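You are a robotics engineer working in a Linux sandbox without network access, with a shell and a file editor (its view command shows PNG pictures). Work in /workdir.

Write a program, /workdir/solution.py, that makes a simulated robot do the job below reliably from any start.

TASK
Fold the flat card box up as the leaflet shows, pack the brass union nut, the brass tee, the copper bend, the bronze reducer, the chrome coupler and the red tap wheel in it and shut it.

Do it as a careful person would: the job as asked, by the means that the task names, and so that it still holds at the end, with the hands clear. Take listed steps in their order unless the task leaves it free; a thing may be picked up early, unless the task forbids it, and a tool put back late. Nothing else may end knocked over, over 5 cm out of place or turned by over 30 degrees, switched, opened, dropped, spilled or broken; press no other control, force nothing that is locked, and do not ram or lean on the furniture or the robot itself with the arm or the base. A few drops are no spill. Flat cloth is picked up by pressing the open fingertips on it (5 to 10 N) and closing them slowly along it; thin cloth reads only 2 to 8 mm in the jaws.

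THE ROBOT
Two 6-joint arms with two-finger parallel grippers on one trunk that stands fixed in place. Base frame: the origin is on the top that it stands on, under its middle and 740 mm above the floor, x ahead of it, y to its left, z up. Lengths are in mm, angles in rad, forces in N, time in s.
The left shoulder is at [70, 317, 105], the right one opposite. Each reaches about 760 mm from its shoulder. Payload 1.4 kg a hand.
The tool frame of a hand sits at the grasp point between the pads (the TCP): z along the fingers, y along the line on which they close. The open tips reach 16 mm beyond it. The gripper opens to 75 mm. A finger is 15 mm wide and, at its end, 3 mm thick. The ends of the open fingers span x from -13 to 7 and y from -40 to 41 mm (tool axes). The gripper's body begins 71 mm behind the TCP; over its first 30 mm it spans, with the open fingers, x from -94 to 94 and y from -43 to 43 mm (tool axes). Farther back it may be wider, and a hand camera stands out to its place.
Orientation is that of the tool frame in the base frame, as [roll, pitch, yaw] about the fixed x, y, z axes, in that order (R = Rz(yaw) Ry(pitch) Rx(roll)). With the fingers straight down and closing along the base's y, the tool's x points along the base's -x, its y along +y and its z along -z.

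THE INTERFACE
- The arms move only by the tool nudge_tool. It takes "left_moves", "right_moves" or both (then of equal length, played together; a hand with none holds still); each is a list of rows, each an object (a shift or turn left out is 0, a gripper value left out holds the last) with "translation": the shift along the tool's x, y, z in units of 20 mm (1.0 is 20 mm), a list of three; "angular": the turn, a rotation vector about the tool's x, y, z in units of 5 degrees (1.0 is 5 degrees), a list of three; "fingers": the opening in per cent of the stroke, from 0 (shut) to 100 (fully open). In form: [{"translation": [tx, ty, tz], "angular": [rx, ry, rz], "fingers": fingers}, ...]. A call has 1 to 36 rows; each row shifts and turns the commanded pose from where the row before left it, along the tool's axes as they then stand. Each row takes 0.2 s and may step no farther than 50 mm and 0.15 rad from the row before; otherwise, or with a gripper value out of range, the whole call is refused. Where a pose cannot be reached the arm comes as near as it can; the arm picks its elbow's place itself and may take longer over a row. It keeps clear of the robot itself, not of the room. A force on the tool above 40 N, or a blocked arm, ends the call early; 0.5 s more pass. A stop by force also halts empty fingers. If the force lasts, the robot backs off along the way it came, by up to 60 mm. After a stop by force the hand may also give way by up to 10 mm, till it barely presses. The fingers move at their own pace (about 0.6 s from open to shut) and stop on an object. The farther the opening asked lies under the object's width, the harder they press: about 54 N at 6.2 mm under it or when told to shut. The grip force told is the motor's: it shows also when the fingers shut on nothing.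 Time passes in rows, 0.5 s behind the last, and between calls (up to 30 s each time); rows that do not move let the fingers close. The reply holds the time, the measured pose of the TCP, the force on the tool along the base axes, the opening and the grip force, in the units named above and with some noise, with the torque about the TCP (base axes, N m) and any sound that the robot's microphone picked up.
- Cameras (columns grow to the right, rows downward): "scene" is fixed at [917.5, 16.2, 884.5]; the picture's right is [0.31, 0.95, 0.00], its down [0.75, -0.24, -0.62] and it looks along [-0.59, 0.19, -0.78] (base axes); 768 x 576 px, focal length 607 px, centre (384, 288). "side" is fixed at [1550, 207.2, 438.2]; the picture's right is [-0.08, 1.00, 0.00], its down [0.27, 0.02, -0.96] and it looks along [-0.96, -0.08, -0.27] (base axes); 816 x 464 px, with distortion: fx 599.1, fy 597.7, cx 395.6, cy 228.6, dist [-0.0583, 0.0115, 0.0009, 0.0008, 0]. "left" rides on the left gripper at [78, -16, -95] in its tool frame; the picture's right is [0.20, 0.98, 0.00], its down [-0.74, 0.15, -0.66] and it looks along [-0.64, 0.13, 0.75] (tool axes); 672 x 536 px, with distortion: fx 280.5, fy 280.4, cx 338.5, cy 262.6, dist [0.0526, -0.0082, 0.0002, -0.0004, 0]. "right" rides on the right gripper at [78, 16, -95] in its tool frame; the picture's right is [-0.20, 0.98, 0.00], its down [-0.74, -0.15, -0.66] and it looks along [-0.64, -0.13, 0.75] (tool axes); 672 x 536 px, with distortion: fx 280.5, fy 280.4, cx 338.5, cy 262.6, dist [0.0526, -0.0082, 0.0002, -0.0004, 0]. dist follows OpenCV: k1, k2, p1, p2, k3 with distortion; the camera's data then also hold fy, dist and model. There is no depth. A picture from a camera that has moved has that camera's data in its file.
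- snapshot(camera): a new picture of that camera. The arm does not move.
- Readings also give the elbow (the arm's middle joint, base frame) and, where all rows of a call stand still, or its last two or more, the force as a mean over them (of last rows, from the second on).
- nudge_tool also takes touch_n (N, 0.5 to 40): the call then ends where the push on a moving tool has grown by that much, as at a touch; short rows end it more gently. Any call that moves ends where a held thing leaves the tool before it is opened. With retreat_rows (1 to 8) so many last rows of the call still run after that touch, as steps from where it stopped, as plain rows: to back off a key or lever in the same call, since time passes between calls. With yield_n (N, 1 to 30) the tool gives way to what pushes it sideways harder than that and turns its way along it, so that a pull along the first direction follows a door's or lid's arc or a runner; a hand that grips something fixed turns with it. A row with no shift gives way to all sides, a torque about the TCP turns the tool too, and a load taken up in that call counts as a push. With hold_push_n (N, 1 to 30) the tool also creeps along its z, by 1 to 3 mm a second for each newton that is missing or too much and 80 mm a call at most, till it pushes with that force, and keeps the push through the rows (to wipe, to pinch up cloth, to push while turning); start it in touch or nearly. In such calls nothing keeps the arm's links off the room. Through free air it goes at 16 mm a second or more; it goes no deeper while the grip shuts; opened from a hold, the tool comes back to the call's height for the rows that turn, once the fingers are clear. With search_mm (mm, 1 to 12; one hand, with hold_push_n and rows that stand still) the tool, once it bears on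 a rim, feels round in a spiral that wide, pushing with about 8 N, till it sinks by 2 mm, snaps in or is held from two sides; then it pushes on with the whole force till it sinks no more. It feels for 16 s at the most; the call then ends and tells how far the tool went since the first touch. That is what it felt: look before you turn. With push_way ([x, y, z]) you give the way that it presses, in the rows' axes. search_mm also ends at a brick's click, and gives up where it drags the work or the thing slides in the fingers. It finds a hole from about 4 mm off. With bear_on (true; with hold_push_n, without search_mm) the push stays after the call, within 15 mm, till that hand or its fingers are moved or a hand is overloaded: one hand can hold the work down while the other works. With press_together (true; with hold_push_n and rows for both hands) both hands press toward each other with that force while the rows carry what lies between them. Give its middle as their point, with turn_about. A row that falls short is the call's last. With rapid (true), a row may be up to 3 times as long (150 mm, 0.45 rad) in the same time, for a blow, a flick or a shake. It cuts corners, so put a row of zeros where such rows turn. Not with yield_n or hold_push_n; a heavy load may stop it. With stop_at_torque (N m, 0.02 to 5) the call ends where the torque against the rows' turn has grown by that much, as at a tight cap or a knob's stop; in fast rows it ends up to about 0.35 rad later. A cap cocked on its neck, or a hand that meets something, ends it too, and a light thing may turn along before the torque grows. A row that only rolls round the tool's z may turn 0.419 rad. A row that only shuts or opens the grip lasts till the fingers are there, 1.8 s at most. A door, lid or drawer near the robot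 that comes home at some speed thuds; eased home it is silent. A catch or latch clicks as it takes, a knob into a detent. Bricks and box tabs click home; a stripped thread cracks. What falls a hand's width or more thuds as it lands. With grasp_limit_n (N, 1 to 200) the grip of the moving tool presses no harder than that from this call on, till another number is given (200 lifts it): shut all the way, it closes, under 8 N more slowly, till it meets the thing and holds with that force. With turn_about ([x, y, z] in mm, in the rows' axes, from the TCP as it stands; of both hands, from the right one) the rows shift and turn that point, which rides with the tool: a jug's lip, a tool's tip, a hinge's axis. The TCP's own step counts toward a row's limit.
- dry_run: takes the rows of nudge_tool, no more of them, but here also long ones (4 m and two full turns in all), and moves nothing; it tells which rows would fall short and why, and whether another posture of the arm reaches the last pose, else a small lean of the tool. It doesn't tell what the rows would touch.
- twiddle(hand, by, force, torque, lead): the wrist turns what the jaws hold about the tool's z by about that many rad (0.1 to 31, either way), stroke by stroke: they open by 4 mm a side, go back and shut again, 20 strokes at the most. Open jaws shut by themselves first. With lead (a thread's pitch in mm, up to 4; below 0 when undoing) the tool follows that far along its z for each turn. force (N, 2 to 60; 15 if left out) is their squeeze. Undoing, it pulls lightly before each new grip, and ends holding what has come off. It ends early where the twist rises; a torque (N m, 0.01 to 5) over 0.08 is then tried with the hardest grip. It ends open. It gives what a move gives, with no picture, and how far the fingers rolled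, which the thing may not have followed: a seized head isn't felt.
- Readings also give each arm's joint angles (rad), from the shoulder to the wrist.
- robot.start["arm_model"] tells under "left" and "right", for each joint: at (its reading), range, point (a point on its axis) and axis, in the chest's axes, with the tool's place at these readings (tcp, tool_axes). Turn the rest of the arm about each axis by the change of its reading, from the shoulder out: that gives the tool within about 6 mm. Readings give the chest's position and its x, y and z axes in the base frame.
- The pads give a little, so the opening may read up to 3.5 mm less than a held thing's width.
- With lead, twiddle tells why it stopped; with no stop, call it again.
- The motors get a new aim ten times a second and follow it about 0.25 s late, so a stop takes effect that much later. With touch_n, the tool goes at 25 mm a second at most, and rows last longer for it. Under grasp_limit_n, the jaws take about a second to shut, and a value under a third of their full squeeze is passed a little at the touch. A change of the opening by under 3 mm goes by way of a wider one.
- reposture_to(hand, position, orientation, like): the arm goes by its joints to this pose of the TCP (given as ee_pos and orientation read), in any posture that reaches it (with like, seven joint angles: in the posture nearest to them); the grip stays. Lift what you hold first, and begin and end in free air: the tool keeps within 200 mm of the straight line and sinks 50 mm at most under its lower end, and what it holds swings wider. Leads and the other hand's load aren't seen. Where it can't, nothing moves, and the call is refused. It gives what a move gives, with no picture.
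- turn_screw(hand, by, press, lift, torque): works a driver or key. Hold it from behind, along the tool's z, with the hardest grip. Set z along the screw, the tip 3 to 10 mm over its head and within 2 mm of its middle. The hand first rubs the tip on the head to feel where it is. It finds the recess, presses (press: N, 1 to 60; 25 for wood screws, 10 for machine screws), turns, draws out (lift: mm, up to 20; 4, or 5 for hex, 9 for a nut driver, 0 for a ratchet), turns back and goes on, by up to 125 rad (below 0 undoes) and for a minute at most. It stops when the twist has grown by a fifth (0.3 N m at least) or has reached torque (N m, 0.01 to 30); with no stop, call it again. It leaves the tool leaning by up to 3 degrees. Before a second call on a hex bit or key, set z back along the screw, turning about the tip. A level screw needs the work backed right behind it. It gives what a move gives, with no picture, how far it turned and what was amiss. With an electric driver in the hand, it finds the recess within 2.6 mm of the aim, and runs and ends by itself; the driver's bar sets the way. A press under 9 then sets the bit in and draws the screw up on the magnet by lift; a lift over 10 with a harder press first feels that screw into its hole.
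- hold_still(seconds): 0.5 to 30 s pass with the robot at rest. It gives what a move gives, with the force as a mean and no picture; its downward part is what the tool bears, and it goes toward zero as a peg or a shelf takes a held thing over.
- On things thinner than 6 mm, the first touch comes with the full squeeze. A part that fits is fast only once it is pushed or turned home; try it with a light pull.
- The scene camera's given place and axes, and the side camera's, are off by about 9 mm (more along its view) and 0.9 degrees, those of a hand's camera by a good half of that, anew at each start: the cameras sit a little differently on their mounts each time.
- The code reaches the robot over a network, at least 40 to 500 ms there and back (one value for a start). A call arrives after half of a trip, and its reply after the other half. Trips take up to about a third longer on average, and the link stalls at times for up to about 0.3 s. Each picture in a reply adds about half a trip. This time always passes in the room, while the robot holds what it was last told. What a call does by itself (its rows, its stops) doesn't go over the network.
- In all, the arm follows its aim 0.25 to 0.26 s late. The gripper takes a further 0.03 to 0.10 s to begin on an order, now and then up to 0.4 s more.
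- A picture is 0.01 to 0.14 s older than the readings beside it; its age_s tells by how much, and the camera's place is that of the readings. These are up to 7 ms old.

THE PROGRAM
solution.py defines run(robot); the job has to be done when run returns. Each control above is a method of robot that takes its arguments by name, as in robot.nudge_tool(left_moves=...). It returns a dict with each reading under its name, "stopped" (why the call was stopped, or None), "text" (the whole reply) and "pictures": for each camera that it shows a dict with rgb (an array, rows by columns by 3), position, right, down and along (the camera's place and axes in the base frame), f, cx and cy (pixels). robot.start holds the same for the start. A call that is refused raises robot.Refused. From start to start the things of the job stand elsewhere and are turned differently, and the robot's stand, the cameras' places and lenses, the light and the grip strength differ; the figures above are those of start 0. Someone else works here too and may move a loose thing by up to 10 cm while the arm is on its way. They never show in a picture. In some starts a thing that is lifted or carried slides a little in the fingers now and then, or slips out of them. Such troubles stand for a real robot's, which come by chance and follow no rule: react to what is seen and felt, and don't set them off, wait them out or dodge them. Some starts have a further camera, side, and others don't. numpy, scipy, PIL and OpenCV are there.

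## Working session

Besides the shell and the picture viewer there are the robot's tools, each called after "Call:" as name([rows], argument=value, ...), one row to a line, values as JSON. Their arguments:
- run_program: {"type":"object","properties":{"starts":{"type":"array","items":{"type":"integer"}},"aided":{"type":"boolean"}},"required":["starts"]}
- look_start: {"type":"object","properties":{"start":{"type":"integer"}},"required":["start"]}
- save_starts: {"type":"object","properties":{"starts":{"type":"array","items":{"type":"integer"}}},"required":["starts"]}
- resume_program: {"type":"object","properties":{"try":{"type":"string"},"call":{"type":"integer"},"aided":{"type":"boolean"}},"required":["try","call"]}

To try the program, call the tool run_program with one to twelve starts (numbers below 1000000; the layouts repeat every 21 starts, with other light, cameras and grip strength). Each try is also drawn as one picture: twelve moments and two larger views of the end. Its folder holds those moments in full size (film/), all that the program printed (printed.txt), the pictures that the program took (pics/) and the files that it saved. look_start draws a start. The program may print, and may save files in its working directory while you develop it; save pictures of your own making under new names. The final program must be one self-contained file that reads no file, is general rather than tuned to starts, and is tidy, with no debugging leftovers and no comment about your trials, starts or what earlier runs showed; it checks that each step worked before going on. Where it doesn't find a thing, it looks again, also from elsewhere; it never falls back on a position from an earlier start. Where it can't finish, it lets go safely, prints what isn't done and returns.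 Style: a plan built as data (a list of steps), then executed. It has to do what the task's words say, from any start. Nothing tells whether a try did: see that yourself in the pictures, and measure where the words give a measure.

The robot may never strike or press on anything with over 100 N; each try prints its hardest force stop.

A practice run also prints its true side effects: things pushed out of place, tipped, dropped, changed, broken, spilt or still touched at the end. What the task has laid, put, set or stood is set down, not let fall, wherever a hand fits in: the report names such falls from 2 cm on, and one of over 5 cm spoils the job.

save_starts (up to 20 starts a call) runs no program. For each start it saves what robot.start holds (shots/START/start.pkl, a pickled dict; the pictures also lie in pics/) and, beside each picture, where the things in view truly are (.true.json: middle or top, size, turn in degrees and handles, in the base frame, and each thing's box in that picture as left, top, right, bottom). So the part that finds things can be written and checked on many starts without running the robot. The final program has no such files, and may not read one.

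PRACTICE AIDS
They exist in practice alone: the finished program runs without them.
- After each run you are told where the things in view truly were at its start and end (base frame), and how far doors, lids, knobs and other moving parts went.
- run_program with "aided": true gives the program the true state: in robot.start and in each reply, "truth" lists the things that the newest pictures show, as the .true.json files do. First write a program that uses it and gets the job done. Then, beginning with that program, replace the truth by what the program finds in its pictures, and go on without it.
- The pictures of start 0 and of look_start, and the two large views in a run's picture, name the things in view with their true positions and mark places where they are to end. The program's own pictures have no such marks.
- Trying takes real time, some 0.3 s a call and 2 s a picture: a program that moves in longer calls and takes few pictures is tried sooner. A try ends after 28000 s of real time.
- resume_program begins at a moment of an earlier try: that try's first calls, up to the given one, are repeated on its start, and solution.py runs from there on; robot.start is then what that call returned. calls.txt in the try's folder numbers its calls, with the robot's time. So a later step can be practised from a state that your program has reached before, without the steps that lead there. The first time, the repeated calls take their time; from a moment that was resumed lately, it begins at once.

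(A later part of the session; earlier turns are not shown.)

View /workdir/v/a.png

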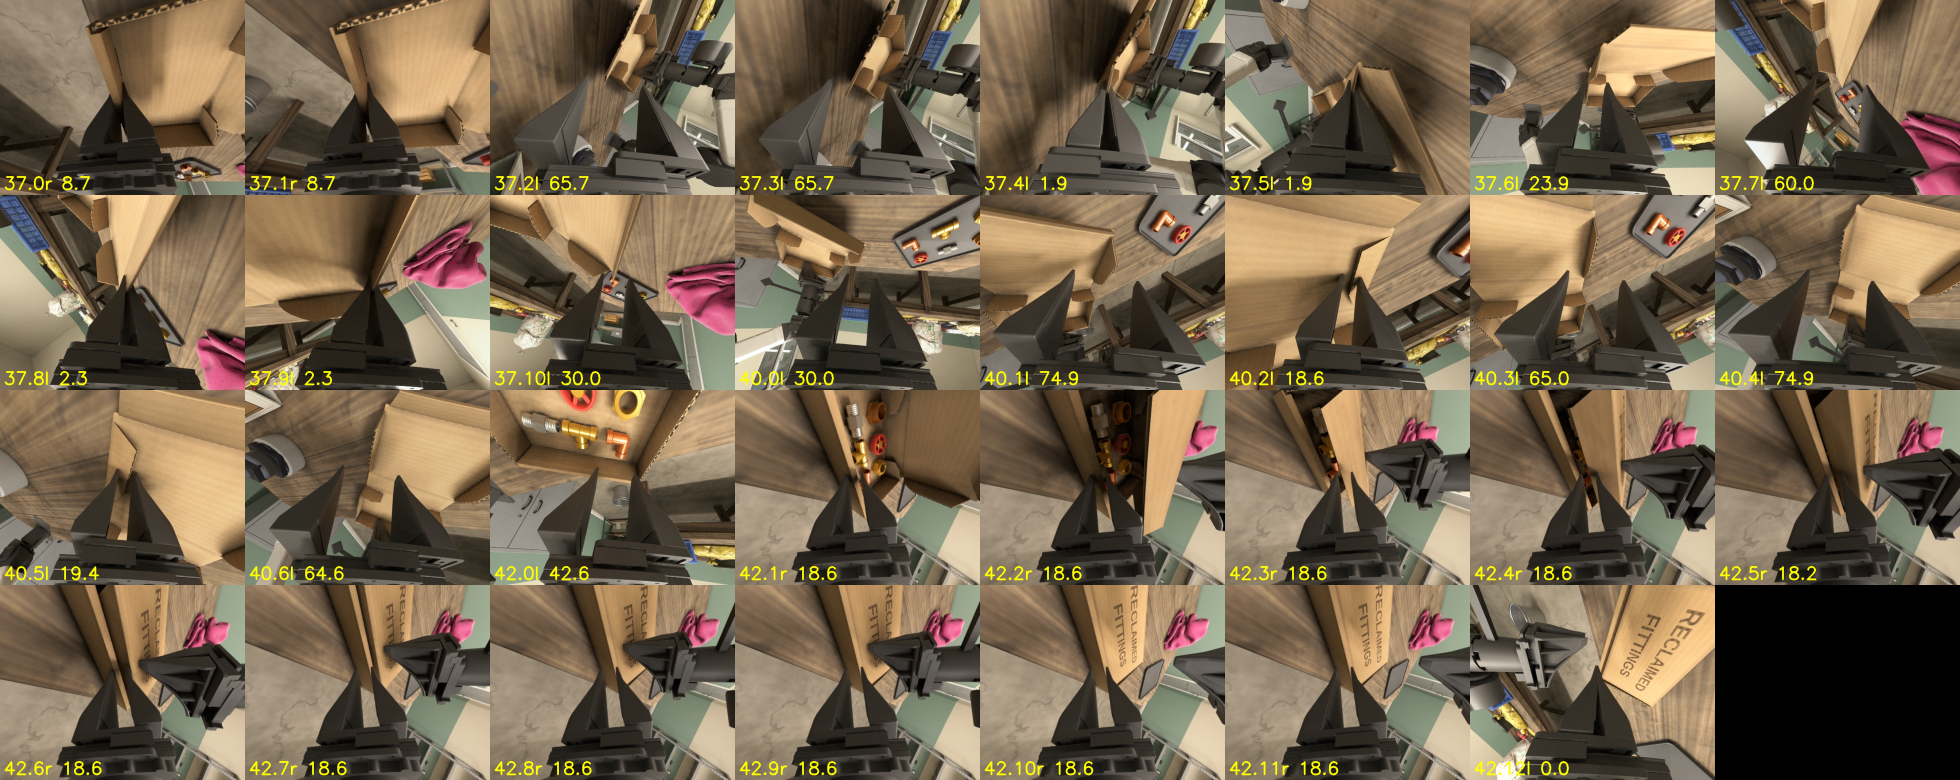

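```bash
cd /workdir; ls; wc -l src/*.py ex.py dev.py dry.py
```

```text
__pycache__
boxm.py
build.py
col.py
dev.py
dry.py
e1.py
e2.py
e3.py
ex.py
ex_good.py
fit0.py
fit1.py
geo.py
mont.py
mot.py
mot2.py
off.py
off2.py
pics
prog.py
runs
s1.py
s2.py
s3.py
s4.py
s5.py
s6.py
s7.py
shots
solution.py
src
start0
t.py
v
  258 src/a_core.py
  117 src/b_box.py
  226 src/c_sight.py
  149 src/e_rig.py
  130 src/f_blank.py
  259 ex.py
   72 dev.py
   35 dry.py
 1246 total
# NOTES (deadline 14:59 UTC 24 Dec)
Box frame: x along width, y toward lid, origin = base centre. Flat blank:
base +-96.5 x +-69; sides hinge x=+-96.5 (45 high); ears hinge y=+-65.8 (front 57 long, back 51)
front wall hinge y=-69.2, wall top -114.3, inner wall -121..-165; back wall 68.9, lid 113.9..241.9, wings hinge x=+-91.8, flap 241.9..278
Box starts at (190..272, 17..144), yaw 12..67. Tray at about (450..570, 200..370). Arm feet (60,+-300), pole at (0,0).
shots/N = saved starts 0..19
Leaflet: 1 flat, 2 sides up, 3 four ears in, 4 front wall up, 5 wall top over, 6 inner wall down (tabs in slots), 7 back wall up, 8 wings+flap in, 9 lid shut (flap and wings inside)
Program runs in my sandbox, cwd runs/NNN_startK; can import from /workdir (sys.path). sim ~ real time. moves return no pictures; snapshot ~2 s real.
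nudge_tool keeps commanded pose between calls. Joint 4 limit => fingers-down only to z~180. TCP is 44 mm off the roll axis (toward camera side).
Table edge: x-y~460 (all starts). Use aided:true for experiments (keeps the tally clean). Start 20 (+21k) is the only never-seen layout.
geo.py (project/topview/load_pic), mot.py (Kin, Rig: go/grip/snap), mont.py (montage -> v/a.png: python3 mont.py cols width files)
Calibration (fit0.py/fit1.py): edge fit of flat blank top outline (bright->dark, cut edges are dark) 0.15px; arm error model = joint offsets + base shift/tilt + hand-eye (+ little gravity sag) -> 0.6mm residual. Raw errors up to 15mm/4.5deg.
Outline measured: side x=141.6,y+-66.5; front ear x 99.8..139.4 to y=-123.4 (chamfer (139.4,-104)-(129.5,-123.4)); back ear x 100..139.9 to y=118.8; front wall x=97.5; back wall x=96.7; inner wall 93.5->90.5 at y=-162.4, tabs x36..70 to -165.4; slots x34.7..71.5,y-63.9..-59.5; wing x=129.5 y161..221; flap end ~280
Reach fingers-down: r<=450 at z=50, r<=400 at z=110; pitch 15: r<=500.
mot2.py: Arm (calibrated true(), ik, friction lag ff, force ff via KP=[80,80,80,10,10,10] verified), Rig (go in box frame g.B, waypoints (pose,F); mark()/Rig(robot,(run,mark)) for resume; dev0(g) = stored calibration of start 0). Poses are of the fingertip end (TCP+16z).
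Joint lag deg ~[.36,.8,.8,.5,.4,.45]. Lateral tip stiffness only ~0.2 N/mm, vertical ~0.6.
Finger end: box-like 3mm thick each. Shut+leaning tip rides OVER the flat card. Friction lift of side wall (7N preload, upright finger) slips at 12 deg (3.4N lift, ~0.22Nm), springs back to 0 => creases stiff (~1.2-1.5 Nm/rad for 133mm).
Table edge (start 0, measured): (x-y)/1.414=301.3. Table frame: u=(x+y)/1.414-254.6, v=301.3-(x-y)/1.414: left base (0,471), right base (-424,47), pole (-255,301), tray ~(325,150)
```

```bash
cd /workdir; cat src/a_core.py src/b_box.py
```

```text
"""Fold a flat mailer box, pack six fittings in it and shut it.

Lengths are in mm, forces in N and angles in degrees, except for joint angles.
The pose of a hand is that of the point between the very ends of its fingers.
The box frame lies under the middle of the box's floor: x to its right, y to its lid, z up.
The table frame lies on the table's edge: x along it, y inward.
"""
import math
import re
from collections import namedtuple

import cv2
import numpy as np
from numpy.linalg import inv, norm
from scipy.optimize import least_squares
from scipy.spatial.distance import cdist
from scipy.spatial.transform import Rotation

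HANDS = ("left", "right")
UP = np.array([0, 0, 1.0])


class Failed(Exception):
    """A step did not work."""


# ---------------------------------------------------------------- geometry

def sin(degrees):
    return np.sin(np.radians(degrees))


def cos(degrees):
    return np.cos(np.radians(degrees))


def unit(v):
    v = np.asarray(v, float)
    return v / np.maximum(norm(v, axis=-1, keepdims=True), 1e-9)


def compass(way):
    return np.array([cos(way), sin(way), 0.0])


def bearing(v):
    return math.degrees(math.atan2(v[1], v[0]))


def wrap(angle, period=360):
    return (angle + period / 2) % period - period / 2


def rotation(vector):
    return cv2.Rodrigues(np.asarray(vector, float))[0]


def rotation_vector(R):
    w = np.array([R[2, 1] - R[1, 2], R[0, 2] - R[2, 0], R[1, 0] - R[0, 1]]) / 2
    c = (np.trace(R) - 1) / 2
    if norm(w) < 1e-6:
        return w if c > 0 else cv2.Rodrigues(np.ascontiguousarray(R))[0].ravel()
    return unit(w) * math.atan2(norm(w), c)


def turn(axis, degrees):
    return rotation(np.eye(3)["xyz".index(axis)] * math.radians(degrees))


def pose(position=(0, 0, 0), R=np.eye(3)):
    T = np.eye(4)
    T[:3, :3], T[:3, 3] = R, position
    return T


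def shift(x=0, y=0, z=0):
    return pose([x, y, z])


def planar(x, y, yaw):
    return pose([x, y, 0], turn("z", yaw))


def yaw_of(T):
    return bearing(T[:3, 0])


def about(point, R):
    return pose(np.asarray(point) - R @ point, R)


def small_motion(x):
    """The pose for a shift in mm and a rotation vector in degrees."""
    return pose(x[:3], rotation(np.radians(x[3:])))


def apply(T, points):
    return np.asarray(points, float) @ T[:3, :3].T + T[:3, 3]


def blend(A, B, t):
    R = rotation(rotation_vector(B[:3, :3] @ A[:3, :3].T) * t) @ A[:3, :3]
    return pose(A[:3, 3] * (1 - t) + B[:3, 3] * t, R)


def strides(A, B, step, angle):
    """How many strides of that length and that angle (rad) lie between two poses."""
    return max(norm(A[:3, 3] - B[:3, 3]) / step, norm(rotation_vector(A[:3, :3].T @ B[:3, :3])) / angle)


def upright(heading, pitch=0):
    """Fingers down, the camera looking along heading, the tips ahead of the wrist by pitch."""
    return turn("z", heading) @ turn("y", -pitch) @ np.diag([-1.0, 1, -1])


def leaning(heading, way, amount):
    """As upright, but with the fingers pointing toward the compass direction way by amount."""
    return rotation(math.radians(amount) * compass(way - 90)) @ upright(heading)


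def pointing(z, x):
    """The fingers point along z, and the camera's side faces x as nearly as it can."""
    z = unit(z)
    x = unit(x - z * np.dot(x, z))
    return np.c_[x, np.cross(z, x), z]


# ---------------------------------------------------------------- the arms

TIP = shift(z=16)
JOINTS = [0, 1, 3, 4, 5, 6]
STIFFNESS = np.array([80, 80, 80, 10, 10, 10.0])                # N m per rad
STICTION = np.radians([0.36, 0.8, 0.8, 0.5, 0.4, 0.45])         # how far a joint trails its aim
LINK_MASS = np.array([1.4, 1.0, 0.45, 0.4, 0.7])
FINGER_BALLS = np.array([(-2, 2, -3, 7), (-5, 3, -13, 11), (-11, 5, -26, 16), (-20, 7, -44, 25), (-30, 9, -64, 34.0)])
HAND_BALLS = np.array([(x, y, -95, 36.0) for x in (-20, -70) for y in (-20, 20)]
                      + [(-44, 0, -140, 36), (-44, 0, -190, 38)])

# An arm's errors: joint offsets, sag per N m of weight, its foot's shift and tilt, its camera's shift and turn.
ERROR_MEAN = np.r_[np.zeros(6), 0, 0.08, 0.3, 0.45, 0.8, 0.4, np.zeros(11)]
ERROR_SPREAD = np.r_[[2.5] * 6, 0.01, 0.08, 0.2, 0.3, 0.5, 0.5, 8, 8, 4, 0.4, 0.4, 3, 3, 6, [0.5] * 3]


def reading(reply, hand):
    roll, pitch, yaw = np.degrees(reply[hand + "_orientation"])
    return pose(reply[hand + "_ee_pos"], turn("z", yaw) @ turn("y", pitch) @ turn("x", roll))


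def camera_pose(picture):
    u, _, v = np.linalg.svd(np.array([picture["right"], picture["down"], picture["along"]], float).T)
    return pose(picture["position"], u @ v)


class Arm:
    """Kinematics of one arm, its measured errors, and what its soft joints were last told."""

    def __init__(self, name, start):
        model, chest = start["arm_model"][name], np.array(start["chest position"])
        self.name = name
        self.zero = np.array(model["at"])[JOINTS]
        self.axes = unit(np.array(model["axis"])[JOINTS])
        self.points = np.array(model["point"])[JOINTS] + chest
        self.limits = np.array(model["range"])[JOINTS]
        u, _, v = np.linalg.svd(np.array(model["tool_axes"]).T)
        self.tool = pose(np.array(model["tcp"]) + chest, u @ v)
        self.mount = inv(reading(start, name) @ TIP) @ camera_pose(start["pictures"][name])
        self.foot = self.points[0] * [1, 1, 0]
        self.errors = ERROR_MEAN.copy()
        self.told = self.tool.copy()
        self.goal, self.push, self.drag = self.zero.copy(), np.zeros(3), np.zeros(6)

    def chain(self, q):
        """The TCP as the motors reckon it, and the joints' axes and places."""
        T, axes, points = np.eye(4), np.empty((6, 3)), np.empty((6, 3))
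        for i, angle in enumerate(q - self.zero):
            axes[i], points[i] = T[:3, :3] @ self.axes[i], apply(T, self.points[i])
            T = T @ about(self.points[i], rotation(self.axes[i] * angle))
        return T @ self.tool, axes, points

    def weight_torque(self, q):
        T, axes, p = self.chain(q)
        centres = np.vstack([(p[1:4] + p[2:5]) / 2, p[5], apply(T, [-40, 0, -90])])
        borne = LINK_MASS * (np.arange(1, 6) >= np.arange(6)[:, None])
        lever = ((centres - p[:, None]) * borne[..., None]).sum(1)
        return 9.81e-3 * (lever[:, 0] * axes[:, 1] - lever[:, 1] * axes[:, 0])

    def true_chain(self, q, errors=None):
        e = self.errors if errors is None else errors
        T, axes, points = self.chain(q + np.radians(e[:6] + e[6:12] * self.weight_torque(q)))
        return small_motion(np.r_[e[12:17], 0]) @ T @ TIP, axes, points + e[12:15]

    def tip(self, q, errors=None):
        return self.true_chain(q, errors)[0]

    def true_mount(self, errors=None):
        return self.mount @ small_motion((self.errors if errors is None else errors)[17:])

    def balls(self, q, width):
        """Balls (x, y, z, radius) that cover the arm and its hand; the last one is the camera."""
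        T, axes, p = self.true_chain(q)
        finger = FINGER_BALLS + [0, width / 2, 0, 0]
        hand = np.vstack([finger, finger * [1, -1, 1, 1], HAND_BALLS, [*self.mount[:3, 3] - [0, 0, 8], 24]])
        hand[:, :3] = apply(T, hand[:, :3])
        forearm = p[3] + 0.97 * rotation(0.24 * axes[2]) @ (p[2] - p[3])
        motor = axes[4] * np.sign(np.cross(axes[3], p[4] - p[3]) @ -axes[4])
        links = np.vstack([np.linspace(p[0], p[1], 2), np.linspace(p[1], p[2], 7),
                           np.linspace(forearm, p[3], 7), np.linspace(p[3], p[4], 2), p[4] + 55 * motor])
        return np.vstack([np.c_[links, np.full(len(links), 38)], hand])

    def ideal_joints(self, T):
        wrist = apply(T, [-44, 0, -182.2]) - self.points[0]
        azimuth = math.atan2(wrist[1], wrist[0])
        R = rotation([0, 0, -azimuth]) @ T[:3, :3]
        pitch, side = math.atan2(R[0, 2], R[2, 2]) % (2 * np.pi), math.asin(np.clip(R[1, 2], -1, 1))
        x = math.hypot(wrist[0], wrist[1]) - 20 - 74 * math.sin(pitch)
        z = wrist[2] - 40.9 - 74 * math.cos(pitch)
        upper, lower = 264, 252.3
        bend = math.acos(np.clip((x * x + z * z - upper ** 2 - lower ** 2) / (2 * upper * lower), -1, 1))
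        shoulder = math.atan2(x, z) - math.atan2(lower * math.sin(bend), upper + lower * math.cos(bend))
        elbow = bend + 0.2402
        R = rotation([side, 0, 0]) @ rotation([0, -pitch, 0]) @ R
        k = 1 if self.name == "right" else -1
        return np.array([k * azimuth, shoulder, elbow, pitch - shoulder - elbow,
                         np.pi / 2 - k * side, k * math.atan2(R[1, 0], R[0, 0])])

    def solve(self, T):
        """Joints for a pose, and by how much they miss it; the hand tilts outward where it must."""
        low, high = self.limits[:, 0] + 0.03, self.limits[:, 1] - 0.03
        across = compass(bearing(T[:3, 3] - self.foot) - 90)
        for tilt in np.arange(0, 45, 0.5):
            aim = pose(T[:3, 3], rotation(across * math.radians(tilt)) @ T[:3, :3])
            q = self.ideal_joints(aim)
            if q[3] > high[3] + 0.15 or q[2] < 0.3:
                continue
            for _ in range(4):
                q = self.ideal_joints(aim @ inv(self.tip(q)) @ self.chain(q)[0] @ TIP)
            if q[3] <= high[3] - 0.02 and q[2] > 0.55:
                break
        q = np.clip(q, low, high)
        return q, strides(self.tip(q), T, 1, math.radians(1))

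    def swing(self, start, end):
        """Even steps from one set of joints to another, each short enough for a row."""
        places = [self.chain(q)[0] for q in np.linspace(start, end, 5)]
        n = math.ceil(4 * max(strides(A, B, 42, 0.13) for A, B in zip(places, places[1:])))
        return list(np.linspace(start, end, max(n, 1) + 1)[1:])

    def row(self, q, push):
        """The row that brings the joints to q while the fingertips push with that force."""
        T, axes, points = self.true_chain(q)
        self.drag = np.clip(self.drag + (q - self.goal) / math.radians(0.15), -1, 1)
        self.goal, self.push = q, push
        torque = np.cross(axes, T[:3, 3] - points) @ push / 1000
        move = inv(self.told) @ self.chain(q + self.drag * STICTION + torque / STIFFNESS)[0]
        move = blend(np.eye(4), move, 1 / max(1, strides(np.eye(4), move, 49, 0.148)))
        self.told = self.told @ move
        return {"translation": (move[:3, 3] / 20).tolist(),
                "angular": (np.degrees(rotation_vector(move[:3, :3])) / 5).tolist()}
# ---------------------------------------------------------------- the box

CARD = 3.0
Panel = namedtuple("Panel", "parent hinge axis outline")


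def mirrored(outline):
    return [(-x, y) for x, y in outline[::-1]]


def whole(right_half):
    return right_half + mirrored(right_half)


def pair(name, parent, hinge, axis, outline):
    """A panel on the right and its mirror image on the left."""
    return {"right " + name: Panel(parent.replace("*", "right"), hinge, axis, outline),
            "left " + name: Panel(parent.replace("*", "left"), (-hinge[0], hinge[1]),
                                  (axis[0], -axis[1]), mirrored(outline))}


PANELS = {
    "floor": Panel(None, None, None, whole([(96.5, -69.2), (96.5, 68.9)])),
    **pair("side", "floor", (96.5, 0), (0, -1), [(96.5, -66.5), (141.6, -66.5), (141.6, 66.5), (96.5, 66.5)]),
    **pair("front ear", "* side", (0, -65.8), (-1, 0),
           [(99.8, -65.8), (99.8, -123.4), (129.5, -123.4), (139.4, -104), (139.4, -65.8)]),
    **pair("back ear", "* side", (0, 65.8), (1, 0),
           [(100, 65.8), (139.9, 65.8), (139.9, 100), (130, 118.8), (100, 118.8)]),
    "front wall": Panel("floor", (0, -69.2), (-1, 0), whole([(97.5, -114.3), (97.5, -69.2)])),
    "wall top": Panel("front wall", (0, -114.3), (-1, 0), whole([(96.5, -121), (96.5, -114.3)])),
    "inner wall": Panel("wall top", (0, -121), (-1, 0), whole(
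        [(36, -162.4), (36, -165.4), (70, -165.4), (70, -162.4), (90.5, -162.4), (93.5, -121)])),
    "back wall": Panel("floor", (0, 68.9), (1, 0), whole([(96.7, 68.9), (96.7, 113.9)])),
    "lid": Panel("back wall", (0, 113.9), (1, 0), whole([(91.8, 113.9), (91.8, 241.9)])),
    **pair("wing", "lid", (91.8, 0), (0, -1),
           [(91.8, 119), (98, 121), (109, 130), (122, 146), (129.5, 161), (129.5, 221), (93.5, 236), (91.8, 236)]),
    "flap": Panel("lid", (0, 241.9), (1, 0), whole([(87, 241.9), (77.5, 280)])),
}
SLOT = [(34.7, -63.9), (34.7, -59.5), (71.5, -59.5), (71.5, -63.9)]


def panel_poses(angles):
    """Where each panel lies in the box frame when the creases are folded by these angles."""
    poses = {}
    for name, panel in PANELS.items():
        poses[name] = np.eye(4)
        if panel.parent:
            R = rotation(math.radians(angles.get(name, 0)) * np.array([*panel.axis, 0.0]))
            poses[name] = poses[panel.parent] @ about([*panel.hinge, CARD / 2], R)
    return poses


def carried_by(name):
    """A panel and all that hang on it."""
    return [name] + [n for child, p in PANELS.items() if p.parent == name for n in carried_by(child)]


def within(outline, points):
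    a = np.array(outline, float)
    b = np.roll(a, -1, 0)
    x, y = points[:, :1], points[:, 1:2]
    spans = (a[:, 1] > y) != (b[:, 1] > y)
    slope = (b[:, 0] - a[:, 0]) / np.where(b[:, 1] == a[:, 1], 1, b[:, 1] - a[:, 1])
    return (spans & (x < a[:, 0] + (y - a[:, 1]) * slope)).sum(1) % 2 == 1


def rim_of(name, spacing=4):
    """Points along a panel's rim, the way along it with the card on the left, and the crease each lies on."""
    points, along = [], []
    for outline in [PANELS[name].outline] + ([SLOT, mirrored(SLOT)] if name == "floor" else []):
        for a, b in zip(np.array(outline), np.roll(outline, -1, 0)):
            n = int(norm(b - a) / spacing + 0.3)
            points += [[*(a + (b - a) * (i + 0.5) / n), CARD / 2] for i in range(n)]
            along += [unit([*(b - a), 0])] * n
    points, along = np.array(points), np.array(along)
    crease = np.full(len(points), "", object)
    for other, panel in PANELS.items():
        if name == panel.parent or other == PANELS[name].parent:
            crease[within(panel.outline, points + np.cross(along, UP))] = other if name == panel.parent else name
    return points, along, crease


RIMS = {name: rim_of(name) for name in PANELS}


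def card_points(angles):
    """Points all over the card, in the box frame."""
    return np.vstack([apply(T, RIMS[name][0][::3] * k + RIMS[name][0].mean(0) * (1 - k))
                      for name, T in panel_poses(angles).items() for k in ((1, 0.7, 0.4) if name == "lid" else (1,))])


def behind_card(points, eye, poses):
    """Which points the panels at these poses hide from the eye."""
    hidden = np.zeros(len(points), bool)
    for name, T in poses.items():
        local = apply(inv(T), np.vstack([eye, points])) - [0, 0, CARD / 2]
        a, b = local[0], local[1:]
        beyond = np.flatnonzero(b[:, 2] * np.sign(a[2]) < -0.5)
        crossing = a + (b[beyond] - a) * (a[2] / (a[2] - b[beyond, 2:]))
        hidden[beyond] |= within(PANELS[name].outline, crossing)
    return hidden


def visible_edges(view, frame, angles, panels=PANELS):
    """Those panels' edges that the view shows: points, ways along them, and which lie level on top."""
    poses, eye = panel_poses(angles), apply(inv(frame), view.pose[:3, 3])
    found = []
    for name in panels:
        points, along, crease = RIMS[name]
        T = poses[name]
        face = apply(T, points + UP * math.copysign(CARD / 2, apply(inv(T), eye)[2] - CARD / 2))
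        keep = np.array([not c or abs(angles.get(c, 0)) > 35 for c in crease])
        keep &= ~behind_card(face, eye, {n: P for n, P in poses.items() if n != name})
        found.append((face[keep], along[keep] @ T[:3, :3].T, (crease[keep] == "") & (T[2, 2] > 0.95)))
    points, along, level = (np.concatenate(part) for part in zip(*found))
    keep = view.shows(apply(frame, points))
    return points[keep], along[keep], level[keep]
```

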